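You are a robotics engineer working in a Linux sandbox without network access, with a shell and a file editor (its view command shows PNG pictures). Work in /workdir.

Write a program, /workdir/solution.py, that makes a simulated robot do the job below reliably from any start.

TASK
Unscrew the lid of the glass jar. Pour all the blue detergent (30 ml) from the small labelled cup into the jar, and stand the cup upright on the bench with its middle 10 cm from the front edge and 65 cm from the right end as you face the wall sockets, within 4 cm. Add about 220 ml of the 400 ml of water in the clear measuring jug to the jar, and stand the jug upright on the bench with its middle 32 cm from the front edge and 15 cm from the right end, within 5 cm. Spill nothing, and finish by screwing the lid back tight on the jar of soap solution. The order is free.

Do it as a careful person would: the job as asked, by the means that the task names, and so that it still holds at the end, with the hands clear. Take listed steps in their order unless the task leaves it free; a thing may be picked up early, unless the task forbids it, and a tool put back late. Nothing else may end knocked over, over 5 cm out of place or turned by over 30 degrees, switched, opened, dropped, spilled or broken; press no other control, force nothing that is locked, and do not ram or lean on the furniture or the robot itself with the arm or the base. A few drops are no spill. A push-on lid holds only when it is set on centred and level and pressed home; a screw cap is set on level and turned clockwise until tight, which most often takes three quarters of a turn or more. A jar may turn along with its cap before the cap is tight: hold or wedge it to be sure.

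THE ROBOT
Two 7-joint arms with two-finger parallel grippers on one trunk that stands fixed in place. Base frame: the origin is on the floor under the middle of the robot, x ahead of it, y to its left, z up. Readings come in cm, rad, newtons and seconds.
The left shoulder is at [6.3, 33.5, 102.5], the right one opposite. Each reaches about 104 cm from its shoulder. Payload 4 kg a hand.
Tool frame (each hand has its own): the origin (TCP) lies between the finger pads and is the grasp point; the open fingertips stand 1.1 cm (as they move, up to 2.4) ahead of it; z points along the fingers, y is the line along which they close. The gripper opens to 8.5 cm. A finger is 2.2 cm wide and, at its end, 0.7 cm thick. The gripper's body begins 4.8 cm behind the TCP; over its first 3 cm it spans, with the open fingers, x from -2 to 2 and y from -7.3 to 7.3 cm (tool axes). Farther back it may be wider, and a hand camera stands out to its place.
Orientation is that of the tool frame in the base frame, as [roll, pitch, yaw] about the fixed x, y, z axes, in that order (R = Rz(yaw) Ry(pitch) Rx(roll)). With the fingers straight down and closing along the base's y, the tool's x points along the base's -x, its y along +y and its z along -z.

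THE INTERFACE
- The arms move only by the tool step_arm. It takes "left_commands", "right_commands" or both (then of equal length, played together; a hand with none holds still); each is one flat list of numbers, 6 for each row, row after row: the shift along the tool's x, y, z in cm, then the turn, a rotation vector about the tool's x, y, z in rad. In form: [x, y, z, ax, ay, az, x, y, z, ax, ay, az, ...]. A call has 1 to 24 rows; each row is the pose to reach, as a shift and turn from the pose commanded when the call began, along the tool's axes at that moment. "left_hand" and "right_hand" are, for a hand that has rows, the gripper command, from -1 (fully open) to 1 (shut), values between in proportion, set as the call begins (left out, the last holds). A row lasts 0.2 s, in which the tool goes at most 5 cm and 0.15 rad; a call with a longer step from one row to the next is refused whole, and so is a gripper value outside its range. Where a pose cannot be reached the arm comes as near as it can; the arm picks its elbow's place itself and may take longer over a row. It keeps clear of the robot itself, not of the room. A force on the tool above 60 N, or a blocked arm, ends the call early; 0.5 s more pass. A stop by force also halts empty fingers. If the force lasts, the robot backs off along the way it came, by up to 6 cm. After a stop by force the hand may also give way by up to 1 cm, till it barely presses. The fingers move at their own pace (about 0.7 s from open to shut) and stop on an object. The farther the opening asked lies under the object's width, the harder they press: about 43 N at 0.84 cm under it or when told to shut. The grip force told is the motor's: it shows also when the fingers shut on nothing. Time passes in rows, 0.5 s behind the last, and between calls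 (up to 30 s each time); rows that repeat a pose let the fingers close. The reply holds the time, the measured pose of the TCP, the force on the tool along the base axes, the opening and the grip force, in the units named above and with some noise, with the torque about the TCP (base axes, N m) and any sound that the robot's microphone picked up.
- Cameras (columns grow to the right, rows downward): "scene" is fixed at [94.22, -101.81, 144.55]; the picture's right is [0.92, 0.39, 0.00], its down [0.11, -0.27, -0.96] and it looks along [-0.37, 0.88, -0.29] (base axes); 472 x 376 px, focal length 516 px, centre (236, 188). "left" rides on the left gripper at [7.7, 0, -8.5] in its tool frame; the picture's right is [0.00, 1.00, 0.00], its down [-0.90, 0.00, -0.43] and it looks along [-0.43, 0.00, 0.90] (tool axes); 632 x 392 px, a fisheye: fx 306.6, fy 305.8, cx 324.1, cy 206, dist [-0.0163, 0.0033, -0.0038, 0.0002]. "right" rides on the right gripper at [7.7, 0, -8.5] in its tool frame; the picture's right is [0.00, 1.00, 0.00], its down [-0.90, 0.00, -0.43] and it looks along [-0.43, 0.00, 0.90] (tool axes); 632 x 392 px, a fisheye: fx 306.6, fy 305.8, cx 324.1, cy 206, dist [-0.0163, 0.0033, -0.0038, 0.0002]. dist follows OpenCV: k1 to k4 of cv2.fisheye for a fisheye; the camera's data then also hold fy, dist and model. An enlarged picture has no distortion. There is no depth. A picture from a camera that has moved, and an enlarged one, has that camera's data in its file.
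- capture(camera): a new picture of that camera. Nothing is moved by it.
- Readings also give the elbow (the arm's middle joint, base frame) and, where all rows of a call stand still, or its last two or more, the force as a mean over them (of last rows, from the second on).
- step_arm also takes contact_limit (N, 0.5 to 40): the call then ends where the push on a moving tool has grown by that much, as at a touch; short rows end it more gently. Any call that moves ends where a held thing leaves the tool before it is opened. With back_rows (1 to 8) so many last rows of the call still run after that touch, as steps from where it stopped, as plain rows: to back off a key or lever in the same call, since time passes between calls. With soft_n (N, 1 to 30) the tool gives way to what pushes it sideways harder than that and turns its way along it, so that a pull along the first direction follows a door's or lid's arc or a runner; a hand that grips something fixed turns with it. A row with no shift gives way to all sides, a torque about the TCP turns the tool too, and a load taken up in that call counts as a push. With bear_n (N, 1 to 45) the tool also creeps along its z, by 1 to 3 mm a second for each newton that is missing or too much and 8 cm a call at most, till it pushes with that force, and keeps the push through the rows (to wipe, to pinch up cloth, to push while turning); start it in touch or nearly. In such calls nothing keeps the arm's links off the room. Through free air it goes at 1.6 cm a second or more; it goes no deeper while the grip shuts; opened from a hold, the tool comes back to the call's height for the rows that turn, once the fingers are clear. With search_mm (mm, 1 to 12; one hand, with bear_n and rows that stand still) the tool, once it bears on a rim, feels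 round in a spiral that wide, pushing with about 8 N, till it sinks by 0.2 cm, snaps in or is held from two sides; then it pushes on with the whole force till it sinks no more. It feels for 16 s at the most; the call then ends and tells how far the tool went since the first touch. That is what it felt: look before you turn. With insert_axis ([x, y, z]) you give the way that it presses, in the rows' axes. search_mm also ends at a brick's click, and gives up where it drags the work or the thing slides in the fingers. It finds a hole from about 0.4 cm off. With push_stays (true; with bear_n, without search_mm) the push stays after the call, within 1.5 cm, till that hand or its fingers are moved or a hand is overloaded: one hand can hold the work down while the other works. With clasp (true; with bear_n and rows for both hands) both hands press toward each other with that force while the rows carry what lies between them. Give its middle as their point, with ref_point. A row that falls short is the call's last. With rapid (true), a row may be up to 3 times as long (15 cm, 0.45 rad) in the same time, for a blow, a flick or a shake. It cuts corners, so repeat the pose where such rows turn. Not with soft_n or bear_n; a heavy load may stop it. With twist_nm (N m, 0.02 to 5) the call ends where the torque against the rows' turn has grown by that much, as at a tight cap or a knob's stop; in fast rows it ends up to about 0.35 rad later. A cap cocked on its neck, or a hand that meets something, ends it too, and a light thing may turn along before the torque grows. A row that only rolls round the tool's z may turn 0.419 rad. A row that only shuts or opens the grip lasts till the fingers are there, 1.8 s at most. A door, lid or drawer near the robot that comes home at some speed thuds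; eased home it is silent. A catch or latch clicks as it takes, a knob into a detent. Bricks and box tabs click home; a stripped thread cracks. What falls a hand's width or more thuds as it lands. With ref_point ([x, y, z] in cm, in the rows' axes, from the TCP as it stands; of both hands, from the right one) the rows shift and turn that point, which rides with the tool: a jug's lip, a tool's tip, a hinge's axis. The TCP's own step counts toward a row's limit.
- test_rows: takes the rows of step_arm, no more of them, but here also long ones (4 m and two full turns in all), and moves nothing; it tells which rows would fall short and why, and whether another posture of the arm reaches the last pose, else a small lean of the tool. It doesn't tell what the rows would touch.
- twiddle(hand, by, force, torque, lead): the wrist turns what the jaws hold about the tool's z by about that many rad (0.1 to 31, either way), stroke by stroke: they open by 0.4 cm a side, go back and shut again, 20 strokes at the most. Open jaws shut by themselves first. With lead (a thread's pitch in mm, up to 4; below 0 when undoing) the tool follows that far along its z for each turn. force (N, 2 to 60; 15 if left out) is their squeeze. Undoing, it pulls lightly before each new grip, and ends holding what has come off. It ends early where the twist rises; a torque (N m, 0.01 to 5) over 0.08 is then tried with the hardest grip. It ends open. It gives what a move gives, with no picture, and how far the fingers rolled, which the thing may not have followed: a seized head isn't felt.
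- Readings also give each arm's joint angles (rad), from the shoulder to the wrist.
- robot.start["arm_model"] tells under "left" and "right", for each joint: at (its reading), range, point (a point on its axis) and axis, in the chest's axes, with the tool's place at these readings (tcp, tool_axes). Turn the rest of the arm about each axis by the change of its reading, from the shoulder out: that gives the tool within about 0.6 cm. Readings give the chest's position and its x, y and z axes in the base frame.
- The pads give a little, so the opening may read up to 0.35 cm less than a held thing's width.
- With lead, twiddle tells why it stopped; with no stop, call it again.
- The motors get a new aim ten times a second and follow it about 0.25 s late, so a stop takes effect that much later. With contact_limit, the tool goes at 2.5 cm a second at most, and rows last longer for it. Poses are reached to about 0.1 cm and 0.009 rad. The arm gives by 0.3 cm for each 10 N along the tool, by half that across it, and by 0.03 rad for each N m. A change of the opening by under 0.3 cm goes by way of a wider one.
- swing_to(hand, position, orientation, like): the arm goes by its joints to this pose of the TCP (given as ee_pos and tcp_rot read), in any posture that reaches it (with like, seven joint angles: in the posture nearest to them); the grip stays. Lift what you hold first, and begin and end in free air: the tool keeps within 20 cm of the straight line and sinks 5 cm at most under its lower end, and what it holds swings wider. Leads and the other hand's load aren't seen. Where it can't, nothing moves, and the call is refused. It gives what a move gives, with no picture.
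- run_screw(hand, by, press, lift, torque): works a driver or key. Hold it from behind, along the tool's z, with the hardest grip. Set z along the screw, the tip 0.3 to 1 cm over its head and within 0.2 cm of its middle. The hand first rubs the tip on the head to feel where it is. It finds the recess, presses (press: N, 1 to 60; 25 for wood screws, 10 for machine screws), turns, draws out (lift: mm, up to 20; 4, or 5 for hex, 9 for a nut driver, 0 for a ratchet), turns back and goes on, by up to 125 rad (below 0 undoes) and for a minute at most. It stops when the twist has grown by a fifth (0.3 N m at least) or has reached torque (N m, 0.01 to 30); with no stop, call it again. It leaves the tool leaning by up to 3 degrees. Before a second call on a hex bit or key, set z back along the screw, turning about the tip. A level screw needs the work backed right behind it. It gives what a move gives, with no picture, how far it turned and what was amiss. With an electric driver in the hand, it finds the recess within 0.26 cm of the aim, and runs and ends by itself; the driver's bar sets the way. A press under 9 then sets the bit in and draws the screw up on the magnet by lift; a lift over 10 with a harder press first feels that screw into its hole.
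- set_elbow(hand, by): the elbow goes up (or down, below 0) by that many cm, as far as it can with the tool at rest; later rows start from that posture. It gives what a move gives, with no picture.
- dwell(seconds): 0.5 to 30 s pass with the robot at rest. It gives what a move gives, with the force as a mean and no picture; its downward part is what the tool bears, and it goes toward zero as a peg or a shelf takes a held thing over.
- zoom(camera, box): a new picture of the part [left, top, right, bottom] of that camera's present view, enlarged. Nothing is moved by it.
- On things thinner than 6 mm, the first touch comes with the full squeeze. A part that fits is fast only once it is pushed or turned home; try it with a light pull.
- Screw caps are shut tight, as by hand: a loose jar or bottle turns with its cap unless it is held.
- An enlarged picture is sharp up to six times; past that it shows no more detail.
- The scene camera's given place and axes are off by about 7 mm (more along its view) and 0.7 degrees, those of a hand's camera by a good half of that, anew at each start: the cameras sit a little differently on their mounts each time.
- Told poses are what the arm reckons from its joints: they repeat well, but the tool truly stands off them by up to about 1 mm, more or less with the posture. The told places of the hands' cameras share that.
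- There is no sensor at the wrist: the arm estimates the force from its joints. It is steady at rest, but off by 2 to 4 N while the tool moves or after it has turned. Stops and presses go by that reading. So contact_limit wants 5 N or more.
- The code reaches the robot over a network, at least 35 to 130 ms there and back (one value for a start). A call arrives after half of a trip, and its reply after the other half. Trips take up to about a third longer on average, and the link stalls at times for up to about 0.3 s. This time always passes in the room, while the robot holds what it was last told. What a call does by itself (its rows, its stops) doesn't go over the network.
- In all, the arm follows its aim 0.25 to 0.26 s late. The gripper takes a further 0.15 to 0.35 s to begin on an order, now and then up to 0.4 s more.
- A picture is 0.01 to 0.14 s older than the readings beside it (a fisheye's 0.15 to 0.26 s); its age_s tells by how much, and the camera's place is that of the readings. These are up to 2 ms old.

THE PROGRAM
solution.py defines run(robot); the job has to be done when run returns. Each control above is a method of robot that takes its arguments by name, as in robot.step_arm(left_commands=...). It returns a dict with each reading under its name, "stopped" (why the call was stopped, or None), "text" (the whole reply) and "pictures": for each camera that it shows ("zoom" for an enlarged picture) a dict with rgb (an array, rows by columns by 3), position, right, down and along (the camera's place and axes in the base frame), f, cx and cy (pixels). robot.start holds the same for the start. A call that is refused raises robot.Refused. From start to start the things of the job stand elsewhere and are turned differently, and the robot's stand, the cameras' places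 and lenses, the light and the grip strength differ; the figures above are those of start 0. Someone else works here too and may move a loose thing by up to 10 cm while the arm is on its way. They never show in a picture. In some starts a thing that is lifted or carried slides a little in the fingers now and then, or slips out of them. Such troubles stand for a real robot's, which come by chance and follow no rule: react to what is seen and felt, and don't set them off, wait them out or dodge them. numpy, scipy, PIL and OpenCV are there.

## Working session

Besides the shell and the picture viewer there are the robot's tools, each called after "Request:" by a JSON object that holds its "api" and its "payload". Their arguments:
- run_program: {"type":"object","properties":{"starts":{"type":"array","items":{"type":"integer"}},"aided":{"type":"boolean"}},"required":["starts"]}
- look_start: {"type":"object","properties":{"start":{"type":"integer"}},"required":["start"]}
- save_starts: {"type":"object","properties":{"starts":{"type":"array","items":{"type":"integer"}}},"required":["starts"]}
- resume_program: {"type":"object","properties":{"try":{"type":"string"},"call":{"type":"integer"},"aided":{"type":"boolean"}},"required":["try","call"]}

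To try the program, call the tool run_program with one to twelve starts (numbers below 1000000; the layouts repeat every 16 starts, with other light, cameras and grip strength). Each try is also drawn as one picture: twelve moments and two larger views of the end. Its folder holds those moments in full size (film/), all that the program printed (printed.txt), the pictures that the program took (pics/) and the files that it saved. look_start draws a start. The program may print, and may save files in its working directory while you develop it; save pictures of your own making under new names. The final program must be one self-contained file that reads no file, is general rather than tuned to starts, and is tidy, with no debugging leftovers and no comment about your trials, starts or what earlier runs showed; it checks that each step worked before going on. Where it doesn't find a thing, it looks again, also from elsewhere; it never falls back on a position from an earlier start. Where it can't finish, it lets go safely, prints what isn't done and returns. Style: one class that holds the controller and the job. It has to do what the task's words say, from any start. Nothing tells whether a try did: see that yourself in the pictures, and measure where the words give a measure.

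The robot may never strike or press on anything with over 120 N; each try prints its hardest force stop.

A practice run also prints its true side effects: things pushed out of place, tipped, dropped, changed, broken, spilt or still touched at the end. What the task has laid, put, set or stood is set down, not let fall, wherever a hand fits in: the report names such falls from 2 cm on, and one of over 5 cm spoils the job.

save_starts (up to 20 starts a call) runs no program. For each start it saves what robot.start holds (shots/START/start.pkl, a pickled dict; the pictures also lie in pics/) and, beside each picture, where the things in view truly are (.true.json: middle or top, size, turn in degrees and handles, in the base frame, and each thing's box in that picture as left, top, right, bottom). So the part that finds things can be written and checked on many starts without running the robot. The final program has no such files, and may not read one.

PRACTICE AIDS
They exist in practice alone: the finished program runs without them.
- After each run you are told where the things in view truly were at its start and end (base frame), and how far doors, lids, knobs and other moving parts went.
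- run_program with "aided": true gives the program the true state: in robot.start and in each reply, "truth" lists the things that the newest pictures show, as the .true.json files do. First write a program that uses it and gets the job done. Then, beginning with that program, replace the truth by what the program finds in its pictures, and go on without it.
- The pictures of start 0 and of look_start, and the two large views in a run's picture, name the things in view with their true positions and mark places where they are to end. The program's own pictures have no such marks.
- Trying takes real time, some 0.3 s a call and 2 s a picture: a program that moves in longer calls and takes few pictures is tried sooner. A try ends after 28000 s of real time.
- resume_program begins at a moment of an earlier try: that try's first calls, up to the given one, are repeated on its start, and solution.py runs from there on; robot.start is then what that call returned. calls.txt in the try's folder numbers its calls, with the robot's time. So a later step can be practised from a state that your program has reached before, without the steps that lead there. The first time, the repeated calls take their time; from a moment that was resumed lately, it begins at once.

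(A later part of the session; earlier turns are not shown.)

View /workdir/runs/002_start4/pics/000_right.png

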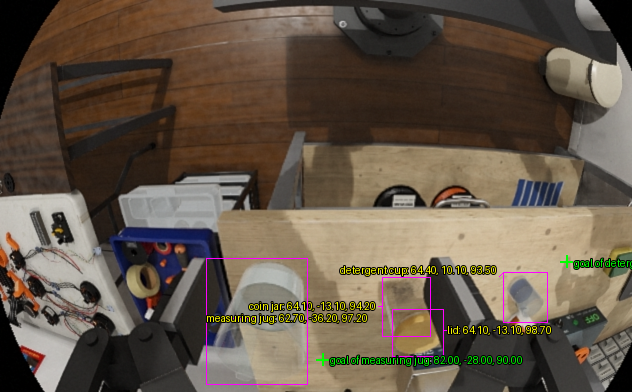

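```bash
cd /workdir; cat > dev/base.py <<'E'
import numpy as np, cv2, pickle, time
from scipy.spatial.transform import Rotation as Rot

def frame(heading, pitch):
    """tool z toward heading (deg), pitched down (deg); camera (tool x) on top"""
    h,p=np.radians(heading),np.radians(pitch)
    z=np.array([np.cos(h)*np.cos(p),np.sin(h)*np.cos(p),-np.sin(p)])
    x=np.array([np.cos(h)*np.sin(p),np.sin(h)*np.sin(p),np.cos(p)])
    return np.column_stack([x,np.cross(z,x),z])
def rz(d): return Rot.from_euler('z',d,degrees=True).as_matrix()
def dirv(d): return np.array([np.cos(np.radians(d)),np.sin(np.radians(d)),0])
class B:
    def __init__(s,robot):
        s.r=robot; s.last=robot.start; s.T={}; s.note(robot.start); s.shots=[]
    def note(s,rep):
        if 'left_ee_pos' in rep: s.last=rep
        tr=rep.get('truth')
        if tr:
            s.raw=tr
            L=tr['things'] if isinstance(tr,dict) and 'things' in tr else tr
            if isinstance(L,dict):
                L=[t for v in L.values() for t in (v['things'] if isinstance(v,dict) else v)]
            for t in L: s.T[t['name']]=t
        return rep
    def pose(s,h):
        return np.array(s.last[h+'_ee_pos'],float),Rot.from_euler('xyz',s.last[h+'_tcp_rot']).as_matrix()
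    def show(s,h,tag=''):
        l=s.last
        print(tag,'t',l['clock'],h,l[h+'_ee_pos'],l[h+'_tcp_rot'],'F',l[h+'_contact_force'],'T',l[h+'_ft_torque'],'w',l[h+'_grip_width'],l[h+'_gripper_force'],'stop',l['stopped'],l.get('sound',''))
    def path(s,h,poses,grip=None,**kw):
        p0,R0=s.pose(h)
        for i in range(0,len(poses),24):
            ch=poses[i:i+24]; rows=[]
            for p,R in ch: rows+=list(R0.T@(p-p0))+list(Rot.from_matrix(R0.T@R).as_rotvec())
            a={h+'_commands':[float(v) for v in rows]}
            if grip is not None: a[h+'_hand']=grip
            rep=s.note(s.r.step_arm(**a,**kw))
            if rep['stopped']: print('STOP',rep['stopped']); return rep
            p0,R0=ch[-1]
        return rep
    def move(s,h,p=None,R=None,v=4,w=0.13,**kw):
        p0,R0=s.pose(h); p=p0 if p is None else np.array(p,float); R=R0 if R is None else R
        rv=Rot.from_matrix(R0.T@R).as_rotvec()
        n=int(max(1,np.ceil(np.linalg.norm(p-p0)/v),np.ceil(np.linalg.norm(rv)/w)))
        return s.path(h,[(p0+(p-p0)*k/n,R0@Rot.from_rotvec(rv*k/n).as_matrix()) for k in range(1,n+1)],**kw)
    def turn(s,h,c,axis,deg,w=0.1,shift=(0,0,0),**kw):
        p0,R0=s.pose(h); n=int(np.ceil(abs(np.radians(deg))/w)); P=[]
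        for k in range(1,n+1):
            Q=Rot.from_rotvec(np.array(axis)*np.radians(deg)*k/n).as_matrix()
            P.append((c+Q@(p0-c)+np.array(shift)*k/n,Q@R0))
        return s.path(h,P,**kw)
    def grip(s,h,width,n=1):
        return s.note(s.r.step_arm(**{h+'_commands':[0]*6*n,h+'_hand':float(np.clip(1-2*width/8.5,-1,1))}))
    def swing(s,h,p,R,**kw):
        return s.note(s.r.swing_to(hand=h,position=[float(v) for v in p],orientation=[float(v) for v in Rot.from_matrix(R).as_euler('xyz')],**kw))
    def cap(s,c,tag=''):
        rep=s.note(s.r.capture(camera=c)); s.shots.append((tag,c,rep)); return rep['pictures'][c]
    def zoom(s,c,box,tag=''):
        rep=s.note(s.r.zoom(camera=c,box=[int(b) for b in box])); s.shots.append((tag,c,rep)); return rep['pictures']['zoom']
    def save(s): pickle.dump(s.shots,open('shots.pkl','wb'))
def proj(pic,P):
    d=np.atleast_2d(P)-pic['position']; x,y,z=d@pic['right'],d@pic['down'],d@pic['along']
    if pic.get('model')=='fisheye':
        r=np.hypot(x,y)+1e-12; t=np.arctan2(r,z); k=pic['dist']; td=t*(1+k[0]*t**2+k[1]*t**4+k[2]*t**6+k[3]*t**8)
        return np.stack([pic['f']*td*x/r+pic['cx'],pic['fy']*td*y/r+pic['cy']],-1)
    return np.stack([pic['f']*x/z+pic['cx'],pic.get('fy',pic['f'])*y/z+pic['cy']],-1)
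E
cat > dev/e1.py <<'E'
def run(robot):
    b=B(robot)
    print(str(robot.start['truth'])[:300])
    jug=np.array(b.T['measuring jug']['centre']); jar=np.array(b.T['coin jar']['centre']); cup=np.array(b.T['detergent cup']['centre'])
    def look(h,target,heading,campitch,dist,box):
        R=frame(heading,campitch-25.5)
        al=R@np.array([-0.43,0,0.903]); cam=target-al*dist; p=cam-R@np.array([7.7,0,-8.5])
        try:
            b.swing(h,p,R)
        except robot.Refused as e:
            print('refused',e); return
        b.show(h); print(b.last[h+'_joint angles'])
        pic=b.cap(h)
        z=b.zoom(h,[324-box*1.6,206-box,324+box*1.6,206+box])
        print({k:v for k,v in z.items() if k!='rgb'},z['rgb'].shape)
    rep=b.move('right',b.pose('right')[0]+[0,-10,3]); print(rep['text']); print(list(rep), list(rep['pictures']))
    look('right',jug,0,75,32,100)
    print(b.last['text'])
    look('right',jug,10,50,32,100)
    look('right',jug,10,25,32,100)
    look('left',cup,-20,50,32,60)
    look('left',cup,-20,25,25,60)
    b.move('left',b.pose('left')[0]+[0,0,10])
    look('left',jar,-30,50,32,70)
    look('left',jar,-30,25,25,80)
    z=b.zoom('left',[274,106,374,306]);print({k:v for k,v in z.items() if k!='rgb'},z['rgb'].shape)
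    b.save()
E
cat dev/base.py dev/e1.py > solution.py
```

```text
(no output)
```

Request:
{"api": "run_program", "payload": {"starts": [3], "aided": true}}

```text
start 3: the program ran to its end; ended at 27 s after 18 calls; force stops 0; side effects: none; picture: runs/003_start3/film.png
truly, at the start (base frame, cm): coin jar middle [62.1, -7.0, 94.2], turned -90.0 degrees; detergent cup middle [61.8, 13.1, 93.5], turned 47.0 degrees; measuring jug middle [58.4, -26.1, 97.2], turned -75.0 degrees; spray bottle trigger middle [73.3, 14.5, 112.5], turned to -0.0 degrees (shut 0.0, open 20.0); lid middle [62.1, -7.0, 98.7], turned -90.0 degrees
truly, at the end (base frame, cm): coin jar middle [62.1, -7.0, 94.2], turned -90.0 degrees; detergent cup middle [61.8, 13.1, 93.5], turned 47.0 degrees; side bench top top [82.1, 32.0, 90.0], turned -90.0 degrees; measuring jug middle [58.4, -26.1, 97.2], turned -75.0 degrees; lid middle [62.1, -7.0, 98.7], turned -90.0 degrees; right side bench drawer middle [69.4, -0.9, 77.8], slid to 0.0 (shut 0.0, open 41.5); bath start key middle [78.2, -7.5, 94.6], slid to -0.0 (shut 0.0, open 0.3); spray bottle middle [77.0, 14.5, 103.5], turned 0.0 degrees; spray bottle trigger middle [73.3, 14.5, 112.5], turned to -0.0 degrees (shut 0.0, open 20.0); ultrasonic bath middle [85.0, -2.0, 96.8], turned -90.0 degrees; bath lid middle [85.0, -2.0, 105.0], turned -90.0 degrees; test stand speed knob middle [76.2, 26.5, 93.9], turned to 0.0 degrees (shut 0.0, open 270.0); test stand run key middle [76.7, 33.1, 94.3], slid to -0.0 (shut 0.0, open 0.3)
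truly, parts that move: spray bottle trigger turns from 0 (shut) to 20 (open) degrees: -0 at the start, -0 to -0 on the way, -0 at the end; bath start key slides from 0 (shut) to 3 (open) mm: -0 at the start, -0 to -0 on the way, -0 at the end; test stand speed knob turns from 0 (shut) to 270 (open) degrees: 0 at the start, 0 to 0 on the way, 0 at the end; test stand run key slides from 0 (shut) to 3 (open) mm: -0 at the start, -0 to -0 on the way, -0 at the end; test flywheel turns from 0 (shut) to 360 (open) degrees: -0 at the start, -0 to -0 on the way, -0 at the end; right side bench drawer slides from 0 (shut) to 415 (open) mm: 0 at the start, 0 to 0 on the way, 0 at the end
-0.0042, -0.2575]), 'along': array([ 0.2575,  0.0023, -0.9663]), 'f': 522.8, 'cx': 316.1, 'cy': 315.8, 'age_s': 0.226} (632, 632, 3)
clock: 9.2
left_ee_pos: [35.08, 13.6, 119.49]
left_tcp_rot: [3.142, 0.0, 3.142]
left_contact_force: [0.2, 0.5, -0.8]
left_ft_torque: [-0.07, -0.2, -0.19]
left_grip_width: 8.52
left_gripper_force: 0.1
left_joint angles: [0.482, 0.101, -0.12, 1.274, 0.012, 1.766, 2.543]
left_elbow: [9.99, 31.5, 144.32]
right_ee_pos: [49.74, -26.11, 116.66]
right_tcp_rot: [-3.141, -0.705, 0.005]
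right_contact_force: [0.8, -0.7, 2.0]
right_ft_torque: [0.22, 0.36, 0.34]
right_grip_width: 8.52
right_gripper_force: 0.1
right_joint angles: [-1.103, -0.335, -0.944, 1.826, -0.45, 0.834, 0.281]
right_elbow: [-1.19, -20.6, 141.99]
chest position: [0.0, -0.01, 102.48]
chest axes: [[1.0, 0.0, 0.0], [0.0, 1.0, 0.0], [0.0, 0.0, 1.0]]
refused it found no way there; nothing moved
refused it found no way there; nothing moved
 t 16.2 left [46.85, 18.6, 107.54] [3.136, -1.138, -0.347] F [4.5, -3.8, -0.5] T [0.5, 0.22, 0.28] w 8.52 0.1 stop None 
[-1.23, -0.415, -1.063, 2.531, -2.115, 0.773, 2.129]
{'position': array([ 42.72,  20.12, 118.05]), 'right': array([-0.3452, -0.9385,  0.0017]), 'down': array([-0.7219,  0.2644, -0.6395]), 'along': array([ 0.5997, -0.222 , -0.7687]), 'f': 961.0, 'cx': 316.3, 'cy': 315.8, 'age_s': 0.194} (632, 632, 3)
refused it found no way there; nothing moved
 t 21.6 left [48.19, 1.02, 108.23] [3.14, -1.141, -0.518] F [5.3, -4.5, 0.8] T [0.8, 0.25, 0.18] w 8.52 0.1 stop None 
[0.335, 0.126, -0.492, 2.292, -0.67, -0.496, 0.534]
{'position': array([ 44.36,   3.21, 118.67]), 'right': array([-4.982e-01, -8.670e-01,  2.000e-04]), 'down': array([-0.665 ,  0.3819, -0.6418]), 'along': array([ 0.5565, -0.3199, -0.7668]), 'f': 808.4, 'cx': 316.2, 'cy': 315.8, 'age_s': 0.199} (632, 632, 3)
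 t 26.4 left [49.89, 0.13, 97.08] [-0.281, -1.565, 2.899] F [5.4, -1.5, -1.0] T [0.28, -0.04, -0.21] w 8.52 0.1 stop None 
[0.805, 0.956, 0.019, 2.51, -0.283, -1.883, -0.103]
{'position': array([ 42.62,   4.31, 104.73]), 'right': array([-0.5021, -0.8648, -0.0023]), 'down': array([-0.366 ,  0.2149, -0.9054]), 'along': array([ 0.7835, -0.4538, -0.4245]), 'f': 691.4, 'cx': 316.2, 'cy': 315.8, 'age_s': 0.177} (632, 632, 3)
{'position': array([ 42.61,   4.31, 104.73]), 'right': array([-0.5021, -0.8648, -0.0024]), 'down': array([-0.3659,  0.215 , -0.9054]), 'along': array([ 0.7835, -0.4538, -0.4245]), 'f': 920.9, 'cx': 316.2, 'cy': 315.8, 'age_s': 0.194} (632, 632, 3)
```

```bash
cd /workdir; ls runs/003_start3 runs/003_start3/pics runs/003_start3/film; head -c 1800 runs/003_start3/printed.txt; cat runs/003_start3/calls.txt | head -8; cat > dev/mont.py <<'E'
import sys,glob
from PIL import Image
# mont.py out ncols height files...
out,n,h=sys.argv[1],int(sys.argv[2]),int(sys.argv[3])
ims=[Image.open(f).convert('RGB') for f in sys.argv[4:]]
ims=[i.resize((int(i.width*h/i.height),h),Image.LANCZOS) for i in ims]
w=max(i.width for i in ims)
M=Image.new('RGB',(w*n,h*((len(ims)+n-1)//n)))
for j,i in enumerate(ims): M.paste(i,(j%n*w,j//n*h))
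M.save(out)
E
python3 dev/mont.py dev/m.png 2 632 $(ls runs/003_start3/pics/*zoom*.png | head -4)
```

```text
runs/003_start3:
calls.txt
film
film.png
pics
printed.txt
shots.pkl
solution.py

runs/003_start3/film:
00_0s.png
01_0s.png
02_9s.png
03_9s.png
04_9s.png
05_16s.png
06_16s.png
07_22s.png
08_22s.png
09_22s.png
10_27s.png
11_27s.png

runs/003_start3/pics:
000_left.json
000_left.png
000_right.json
000_right.png
000_scene.json
000_scene.png
004_right.json
004_right.png
005_zoom.json
005_zoom.png
010_left.json
010_left.png
011_zoom.json
011_zoom.png
016_left.json
016_left.png
017_zoom.json
017_zoom.png
019_left.json
019_left.png
020_zoom.json
020_zoom.png
021_zoom.json
021_zoom.png
[{'name': 'coin jar', 'centre': [62.1, -7.0, 94.2], 'size': [8.0, 8.0, 8.4], 'yaw': -90.0, 'tilt': 0, 'foot_top_z': [90.0, 98.4]}, {'name': 'detergent cup', 'centre': [61.8, 13.1, 93.5], 'size': [4.8, 4.7, 7.0], 'yaw': 47.0, 'tilt': 0, 'foot_top_z': [90.0, 97.0]}, {'name': 'measuring jug', 'centre':
clock: 1.3
left_ee_pos: [35.09, 13.6, 119.49]
left_tcp_rot: [3.142, 0.0, 3.142]
left_contact_force: [0.0, 0.1, 0.6]
left_ft_torque: [-0.11, -0.03, -0.19]
left_grip_width: 8.52
left_gripper_force: 0.1
left_joint angles: [0.482, 0.103, -0.12, 1.274, 0.012, 1.766, 2.543]
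left_elbow: [9.99, 31.5, 144.32]
right_ee_pos: [31.52, -30.48, 127.39]
right_tcp_rot: [3.14, 0.002, -3.141]
right_contact_force: [-0.3, -1.2, 0.7]
right_ft_torque: [0.13, 0.03, 0.1]
right_grip_width: 8.52
right_gripper_force: 0.0
right_joint angles: [1.471, -0.218, 1.0, 1.201, 0.204, 2.049, 2.756]
right_elbow: [6.01, -41.6, 143.72]
right joints allow a turn about the tool's z of: [5.934, -0.349]
chest position: [0.0, -0.01, 102.48]
chest axes: [[1.0, 0.0, 0.0], [0.0, 1.0, 0.0], [0.0, 0.0, 1.0]]
['stopped', 'text', 'clock', 'left_ee_pos', 'left_tcp_rot', 'left_contact_force', 'left_ft_torque', 'left_grip_width', 'left_gripper_force', 'left_joint angles', 'left_elbow', 'right_ee_pos', 'right_tcp_rot', 'right_contact_force', 'right_ft_torque', 'right_grip_width', 'right_gripper_force', 'right_joint angles', 'right_elbow', "right joints allow a turn about the tool's z of", 'chest position', 'chest axes', 'truth', 'pictures'] []
 t 9.2 right [49.74, -26.11, 116.66] [-3.141, -0.705, 0.005] F [0.8, -0.7, 2.0] T [0.22, 0.36, 0.34] w 8.52 0.1 stop None 
[-1.103, -0.335, -0.944, 1.826, -0.45, 0.834, 0.281]
{'position': array([ 50.3 , -26.01, 127.99]), 'right': array([ 0.0046, -1.    , -0.0011]), 'down': array([-0.9662, -1 1.3 s step_arm
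2 9.2 s swing_to
3 9.2 s capture
4 9.2 s zoom
5 16.2 s swing_to
6 16.3 s capture
7 16.3 s zoom
8 17.6 s step_arm
```

View /workdir/dev/m.png

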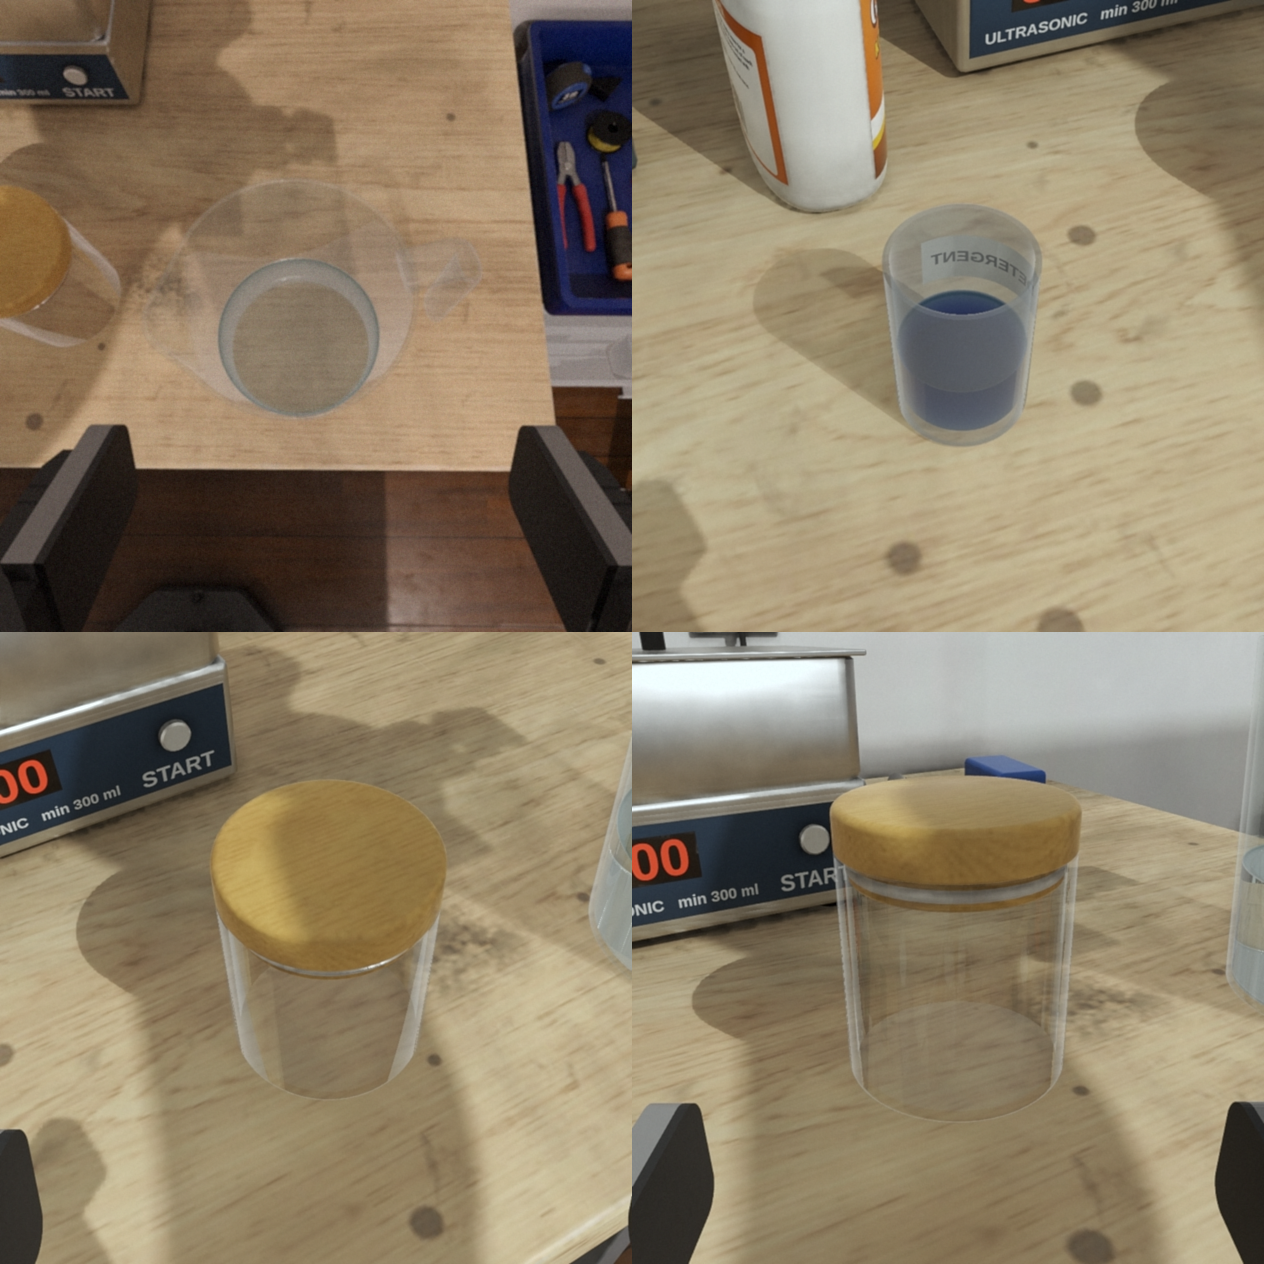

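```bash
cd /workdir; cat >> dev/base.py <<'E'
def ready(b):
    for h,sg in (('left',1),('right',-1)):
        b.move(h,[42,sg*28,122])
        p,R=b.pose(h)
        b.path(h,[(p,R@Rot.from_rotvec([0,0,-sg*np.pi*k/9]).as_matrix()) for k in range(1,10)])
def look(b,h,target,heading,campitch,dist,half,tag=''):
    R=frame(heading,campitch-25.5)
    al=R@np.array([-0.43,0,0.903]); cam=target-al*dist; p=cam-R@np.array([7.7,0,-8.5])
    b.move(h,p,R); b.path(h,[b.pose(h)]*2)
    print(tag,'err',np.round(b.pose(h)[0]-p,2),b.last[h+'_joint angles'])
    pic=b.r.start['pictures'][h]; box=pic['f']*np.arctan(half/dist)
    return b.zoom(h,[pic['cx']-box,pic['cy']-box,pic['cx']+box,pic['cy']+box],tag)
E
cat > dev/e2.py <<'E'
def run(robot):
    b=B(robot)
    jug=np.array(b.T['measuring jug']['centre']); jar=np.array(b.T['coin jar']['centre']); cup=np.array(b.T['detergent cup']['centre'])
    u,v=proj(robot.start['pictures']['scene'],jug+[-2,0,0])[0]
    b.zoom('scene',[u-72,min(v+72,376)-144,u+72,min(v+72,376)])
    ready(b)
    look(b,'right',jug,0,90,36,13)
    look(b,'right',jug,20,65,32,12)
    look(b,'right',jug,70,55,32,12)
    look(b,'right',jug+[-2,0,0],109,45,32,12)
    look(b,'right',jug+[-2,0,0],109,20,28,11)
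    look(b,'right',jug+[-2,0,0],60,25,28,11)
    b.save()
E
cat dev/base.py dev/e2.py > solution.py
```

```text
(no output)
```

Request:
{"api": "run_program", "payload": {"starts": [12], "aided": true}}

```text
start 12: the program ran to its end; ended at 28 s after 23 calls; force stops 0; side effects: none; picture: runs/004_start12/film.png
truly, at the start (base frame, cm): coin jar middle [58.8, -1.1, 94.2], turned -169.0 degrees; detergent cup middle [56.0, 16.8, 93.5], turned 93.0 degrees; measuring jug middle [60.6, -22.9, 97.2], turned -161.0 degrees; spray bottle trigger middle [68.3, 19.5, 112.5], turned to -0.0 degrees (shut 0.0, open 20.0); lid middle [58.8, -1.1, 98.7], turned -169.0 degrees; spray bottle middle [72.0, 19.5, 103.5], turned 0.0 degrees
truly, at the end (base frame, cm): coin jar middle [58.8, -1.1, 94.2], turned -169.0 degrees; detergent cup middle [56.0, 16.8, 93.5], turned 93.0 degrees; measuring jug middle [60.6, -22.9, 97.2], turned -161.0 degrees; spray bottle trigger middle [68.3, 19.5, 112.5], turned to -0.0 degrees (shut 0.0, open 20.0); lid middle [58.8, -1.1, 98.7], turned -169.0 degrees; spray bottle middle [72.0, 19.5, 103.5], turned 0.0 degrees; sponge middle [57.1, 50.0, 91.6]; test stand speed knob middle [71.2, 31.5, 93.9], turned to 0.0 degrees (shut 0.0, open 270.0); test stand run key middle [71.7, 38.1, 94.3], slid to -0.0 (shut 0.0, open 0.3); bath start key middle [73.2, -2.5, 94.6], slid to -0.0 (shut 0.0, open 0.3)
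truly, parts that move: spray bottle trigger turns from 0 (shut) to 20 (open) degrees: -0 at the start, -0 to -0 on the way, -0 at the end; test stand speed knob turns from 0 (shut) to 270 (open) degrees: 0 at the start, 0 to 0 on the way, 0 at the end; test stand run key slides from 0 (shut) to 3 (open) mm: -0 at the start, -0 to -0 on the way, -0 at the end; bath start key slides from 0 (shut) to 3 (open) mm: -0 at the start, -0 to -0 on the way, -0 at the end
 err [-0.02  0.06  0.02] [0.7, 0.215, 0.607, 1.176, -0.068, 1.344, -0.127]
 err [0.04 0.06 0.06] [0.855, -0.332, 0.677, 2.093, 0.054, 0.445, 0.197]
 err [-0.06 -0.08 -0.03] [1.815, -1.1, 1.443, 1.466, 0.19, 1.187, 1.126]
 err [-2.11  0.45  0.7 ] [2.416, -1.26, 1.829, 0.443, -0.021, 2.042, 1.56]
 err [-1.94  0.28  9.66] [2.419, -1.292, 1.819, 0.433, -0.028, 2.049, 1.573]
 err [-0.03  0.04  0.04] [1.529, -1.515, 1.723, 1.969, -0.201, 0.716, 1.829]
```

```bash
cd /workdir; python3 dev/mont.py dev/m.png 3 632 $(ls runs/004_start12/pics/*zoom*.png | sed -n '1,5p;7p')
```

```text
(no output)
```

View /workdir/dev/m.png

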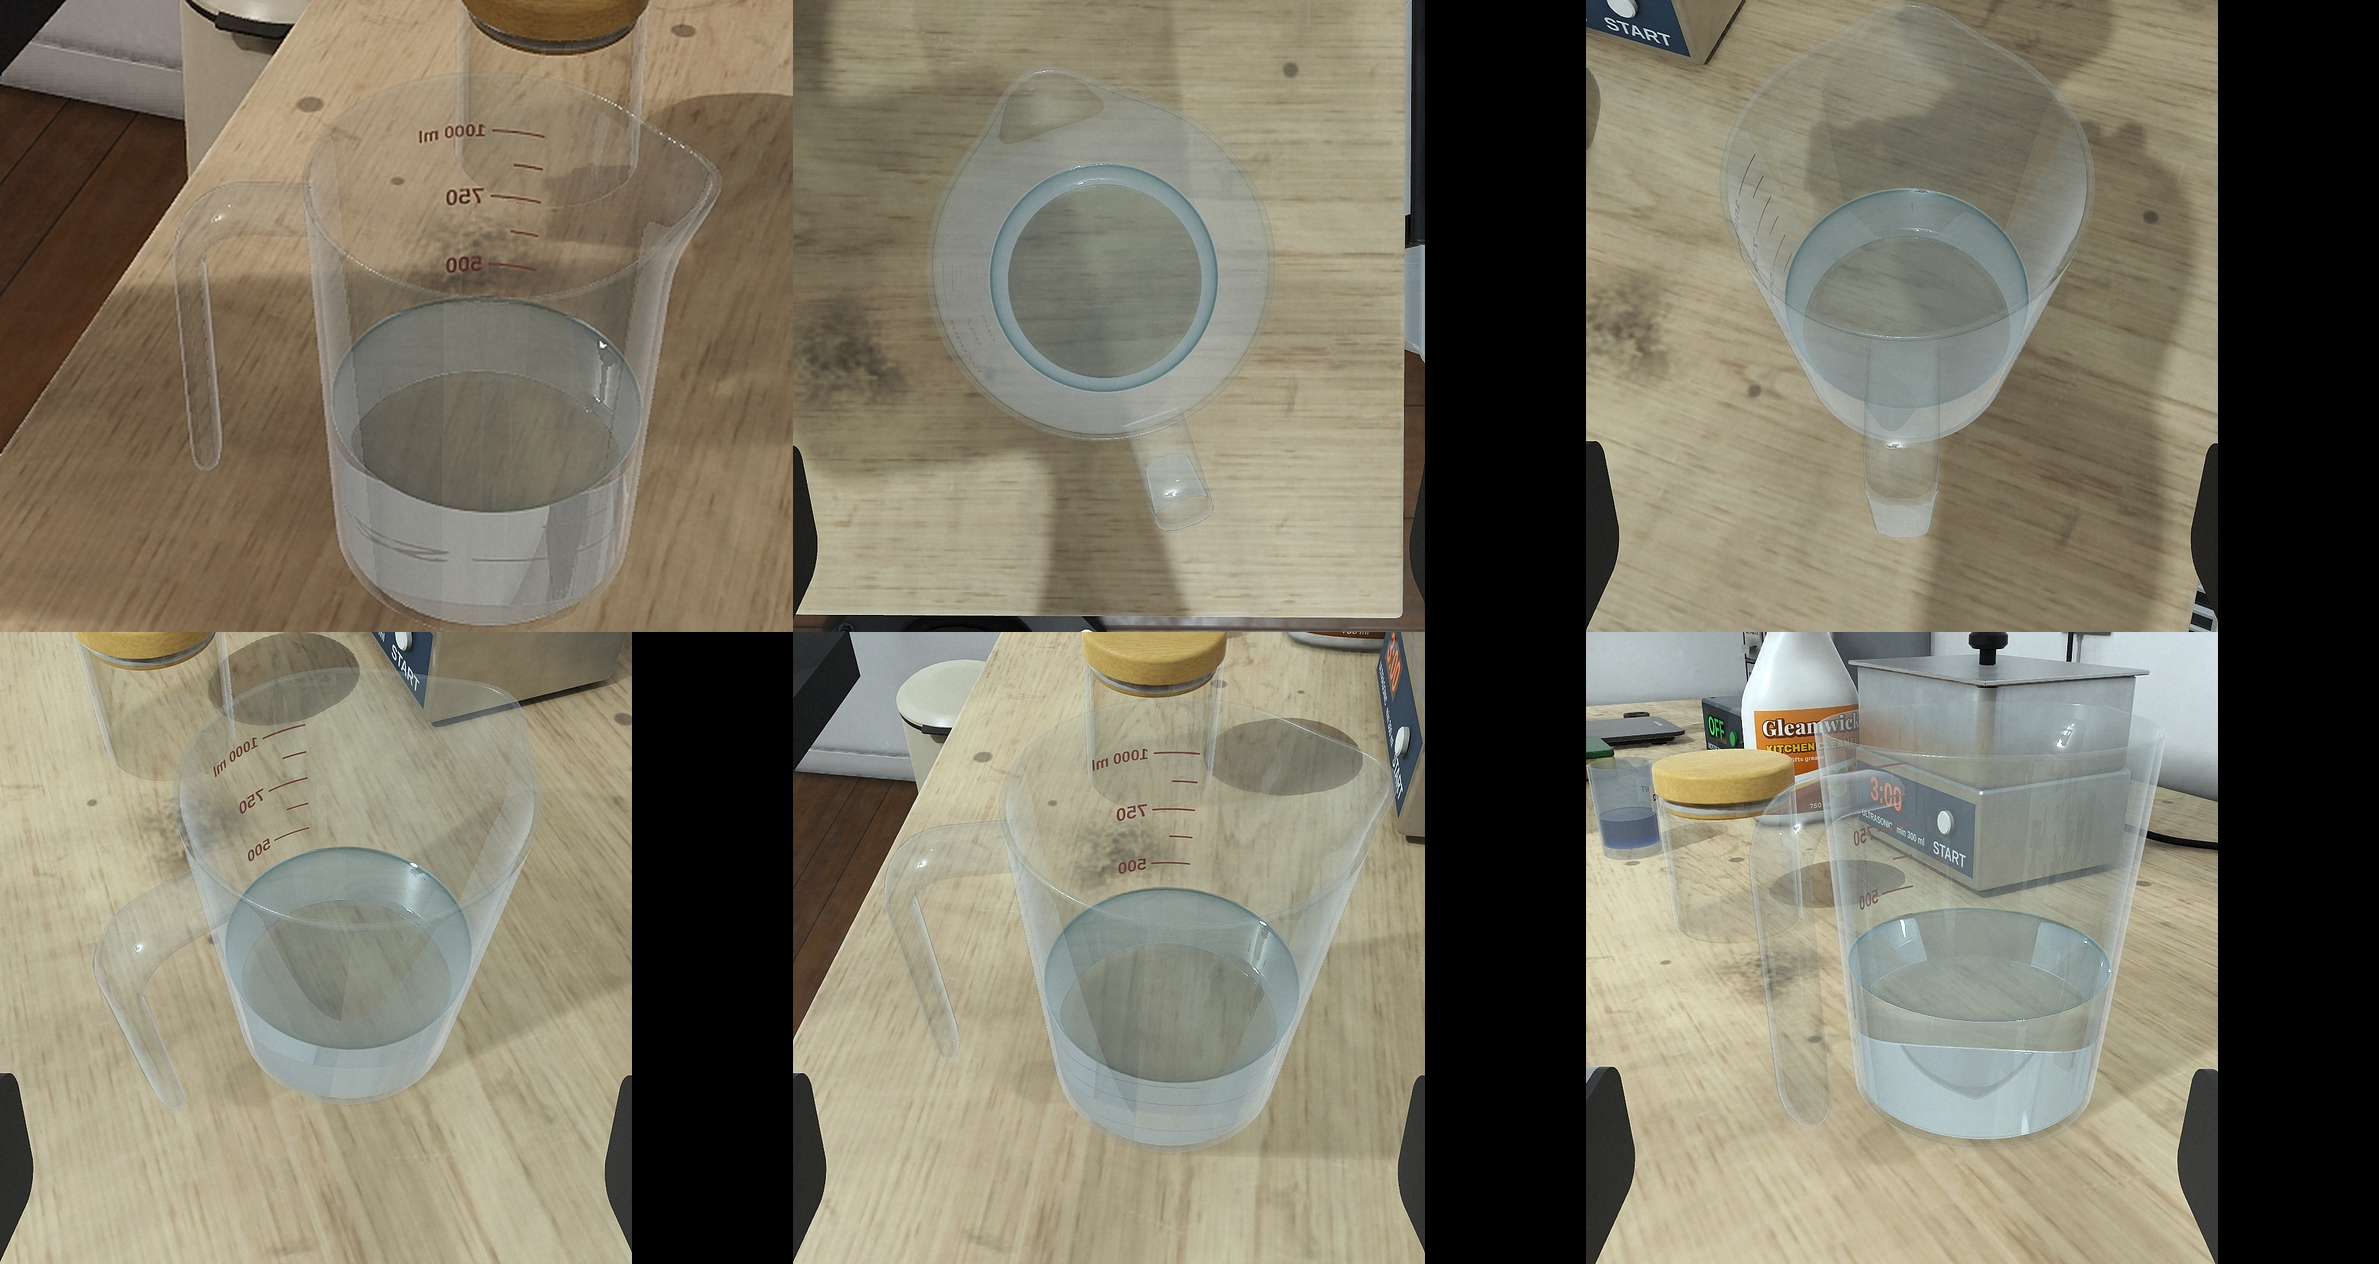

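```bash
cd /workdir; cat > dev/vis.py <<'E'
import numpy as np, cv2, pickle, itertools
from scipy.spatial.transform import Rotation as Rot
from scipy.optimize import least_squares
from base import proj,dirv,frame,rz
def axes(p): return np.column_stack([p['right'],p['down'],p['along']])
def fix(p,x):
    A=axes(p); q=dict(p); q['position']=p['position']+A@x[3:6]; A=A@Rot.from_rotvec(x[:3]).as_matrix()
    q['right'],q['down'],q['along']=A.T; return q
def rays(p,uv):
    uv=np.atleast_2d(uv); return np.column_stack([(uv[:,0]-p['cx'])/p['f'],(uv[:,1]-p['cy'])/p['f'],np.ones(len(uv))])@axes(p).T
def onz(p,uv,z):
    d=rays(p,uv); return p['position']+d*((z-p['position'][2])/d[:,2])[:,None]
def plane(p,o,a,b,na,nb,res):
    g=o+np.arange(nb)[:,None,None]*res*np.array(b)+np.arange(na)[None,:,None]*res*np.array(a)
    uv=proj(p,g.reshape(-1,3)).reshape(nb,na,2).astype(np.float32)-0.5
    return cv2.remap(p['rgb'],uv[...,0],uv[...,1],cv2.INTER_CUBIC)
def calib(pics,c,z=90,half=22,res=0.05,verbose=True):
    sift=cv2.SIFT_create(3000,contrastThreshold=0.008); F=[]
    o=np.array([c[0]-half,c[1]-half,z]); n=int(2*half/res)
    for p in pics:
        im=plane(p,o,[1,0,0],[0,1,0],n,n,res); g=cv2.cvtColor(im,cv2.COLOR_RGB2GRAY)
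        k,d=sift.detectAndCompute(g,cv2.erode((g>0).astype(np.uint8),np.ones((15,15))))
        P=np.array([[o[0]+q.pt[0]*res,o[1]+q.pt[1]*res,z] for q in k]); F.append((P,proj(p,P),d))
    M=[]
    for i,j in itertools.combinations(range(len(pics)),2):
        m=[a for a,b in cv2.BFMatcher().knnMatch(F[i][2],F[j][2],k=2) if a.distance<0.75*b.distance]
        a=np.array([q.queryIdx for q in m],int);b=np.array([q.trainIdx for q in m],int)
        ok=np.linalg.norm(F[i][0][a]-F[j][0][b],axis=1)<2.5
        if ok.sum()>8: M.append((i,j,F[i][1][a[ok]],F[j][1][b[ok]]))
    def res_(x):
        q=[fix(p,x) for p in pics]
        return np.concatenate([(onz(q[i],a,z)-onz(q[j],b,z))[:,:2].ravel() for i,j,a,b in M])
    r=least_squares(res_,np.zeros(6),loss='soft_l1',f_scale=0.05,x_scale=[.01]*3+[.3]*3)
    r=least_squares(res_,r.x,loss='cauchy',f_scale=0.04,x_scale=[.01]*3+[.3]*3)
    if verbose: print([(i,j,len(a)) for i,j,a,b in M],r.x.round(4),np.median(abs(res_(0*r.x))),np.median(abs(r.fun)))
    return r.x
def grid(im,res,step=1.0):
    im=im.copy(); n=int(round(step/res))
    for y in range(0,im.shape[0],n):
        for x in range(0,im.shape[1],n):
            big=(x//n)%5==0 and (y//n)%5==0
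            cv2.circle(im,(x,y),2 if big else 1,(255,0,0) if big else (0,0,255),-1)
    return im
def save(f,im): cv2.imwrite(f,im[...,::-1] if im.ndim==3 else im)
E
cat > dev/m1.py <<'E'
from vis import *
S=pickle.load(open('../runs/004_start12/shots.pkl','rb'))
pics=[r['pictures']['zoom'] for t,c,r in S if c=='right']
x=calib(pics,[62,-20]); pics=[fix(p,x) for p in pics]
s=dirv(19); t=dirv(109); c=np.array([60.6,-22.9,90])+1.35*s; up=np.array([0,0,1.]); res=0.025
a=plane(pics[0],c+14.5*up-11*s+8*t,s,-t,800,680,res)
b=plane(pics[3],c+16*up-11*s,s,-up,800,680,res)
d=plane(pics[5],c+16*up-11*s,s,-up,800,680,res)
e=plane(pics[0],c+5.4*up-11*s+8*t,s,-t,800,680,res)
save('m.png',np.vstack([np.hstack([grid(a,res),grid(b,res)]),np.hstack([grid(e,res),grid(d,res)])]))
E
cd dev; time python3 m1.py
```

```text
[(0, 1, 194), (0, 2, 164), (0, 3, 128), (0, 4, 156), (0, 5, 121), (1, 2, 167), (1, 3, 140), (1, 4, 160), (1, 5, 143), (2, 3, 247), (2, 4, 224), (2, 5, 270), (3, 4, 587), (3, 5, 210), (4, 5, 201)] [-0.0055 -0.0041 -0.0023  0.0053  0.1735  0.5361] 0.16803217714548424 0.0165497520688902
real	0m2.462s
user	0m4.127s
sys	0m0.347s
```

View /workdir/dev/m.png

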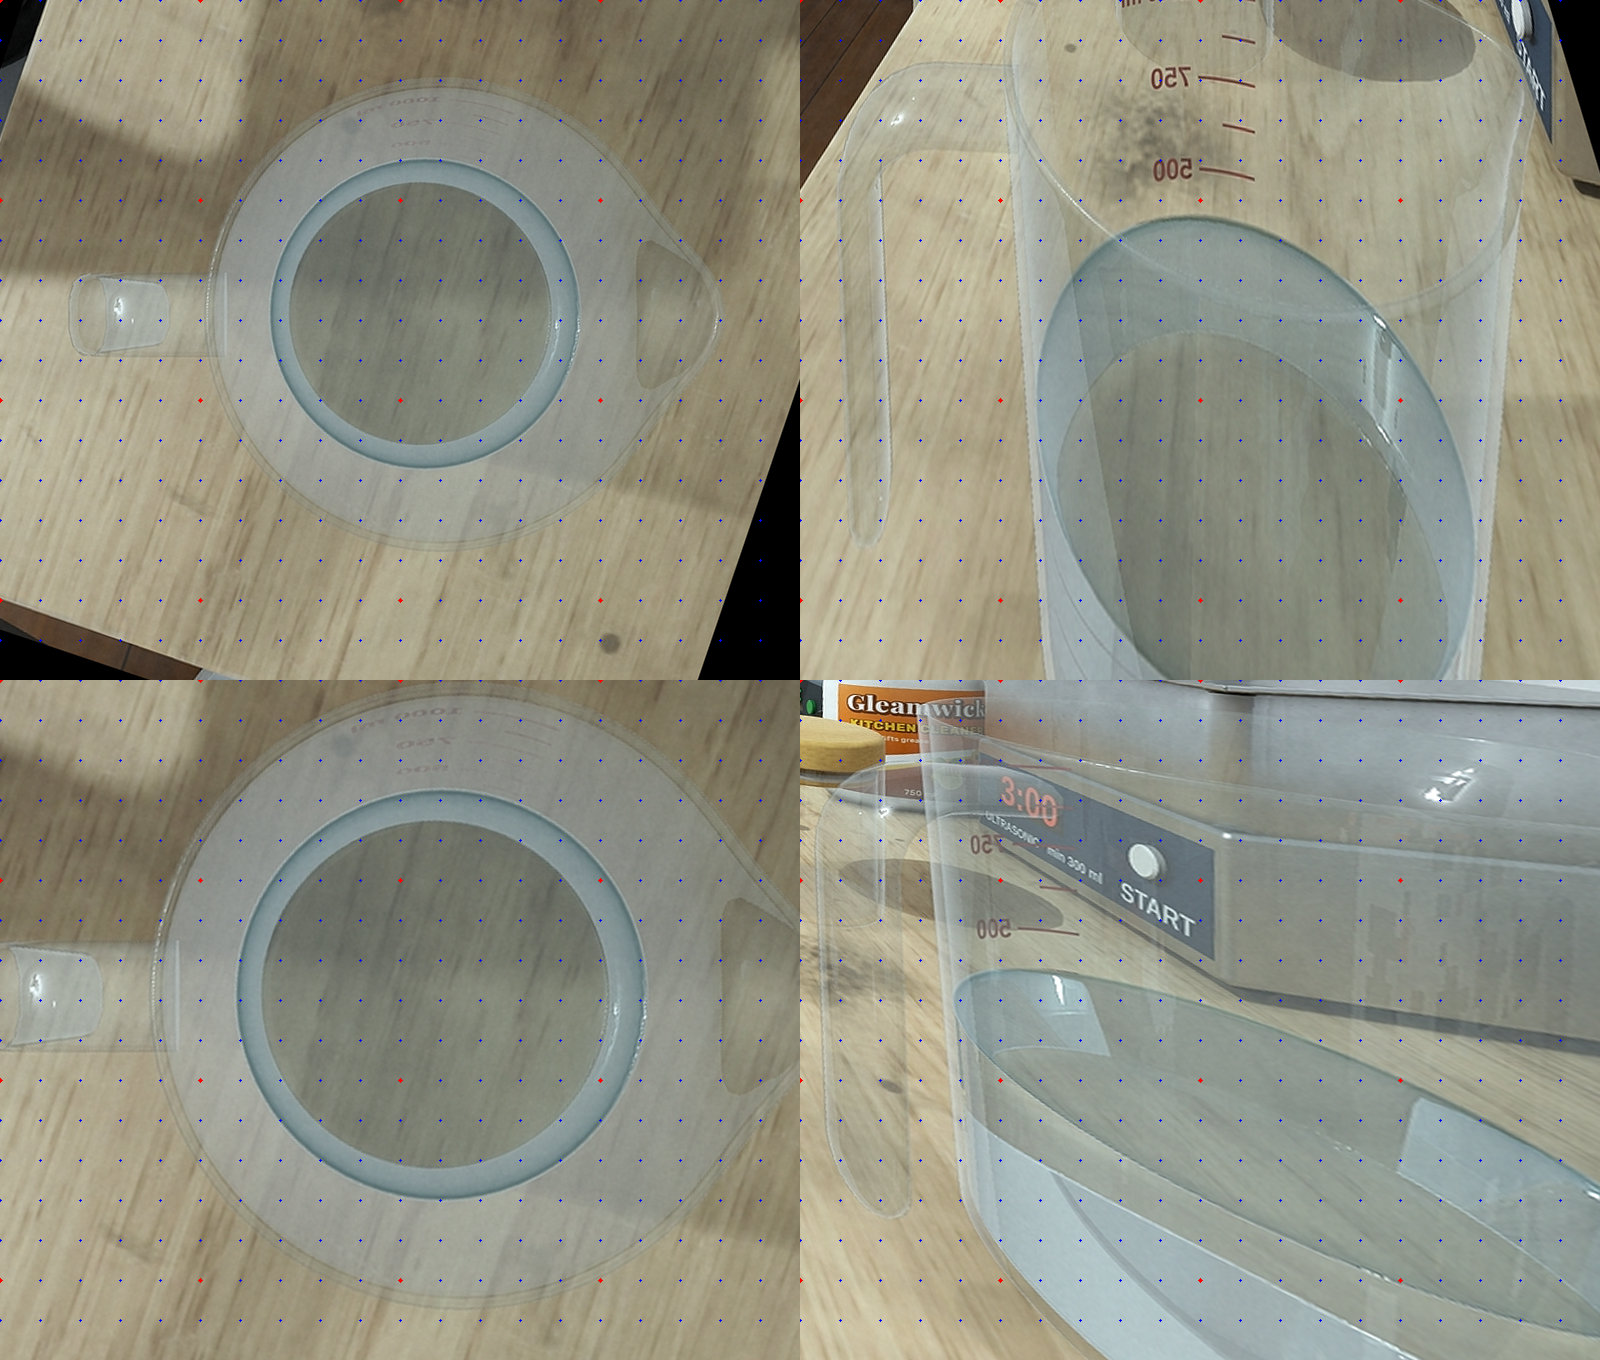

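```bash
cd /workdir; cat > dev/e3.py <<'E'
def run(robot):
    b=B(robot); UP=np.array([0,0,1.])
    def tr(*n): print('    ',[(b.T[k]['centre'],b.T[k]['yaw'],b.T[k]['tilt']) for k in n])
    jar=np.array(b.T['coin jar']['centre']); jar[2]=90
    ready(b)
    R=frame(-10,10); g=jar+[0,0,4.8]
    b.move('left',g-6*dirv(-10)+[0,0,12],R); b.move('left',g-6*dirv(-10),R); b.show('left'); print(b.last['left_joint angles'])
    b.move('left',g,R,v=1,contact_limit=8); b.show('left')
    b.grip('left',0); b.show('left','hold'); b.cap('left'); tr('coin jar','lid')
    l=jar+[0,0,9.8]
    b.move('right',l+[0,0,10],frame(-50,90)); b.move('right',l+[0,0,2.5],frame(-50,90)); b.show('right')
    b.move('right',l,frame(-50,90),v=1,contact_limit=8); b.show('right')
    for k in range(5):
        b.grip('right',0); b.show('right','grip')
        for j in range(2):
            b.turn('right',l,UP,40,shift=[0,0,0.04]); b.show('right','turn'); tr('coin jar','lid')
        if k==0: b.zoom('scene',[130,130,350,350])
        b.move('right',b.pose('right')[0]+[0,0,0.3],v=0.1); b.show('right','pull'); tr('coin jar','lid')
        if b.last['right_contact_force'][2]>-4: pass
        b.move('right',b.pose('right')[0]-[0,0,0.0],v=0.1); b.show('right','again')
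        b.grip('right',8.5)
        b.move('right',l+[0,0,0.08*(k+1)],frame(-50,90)); b.show('right','back')
    b.save()
E
cat dev/base.py dev/e3.py > solution.py
```

```text
(no output)
```

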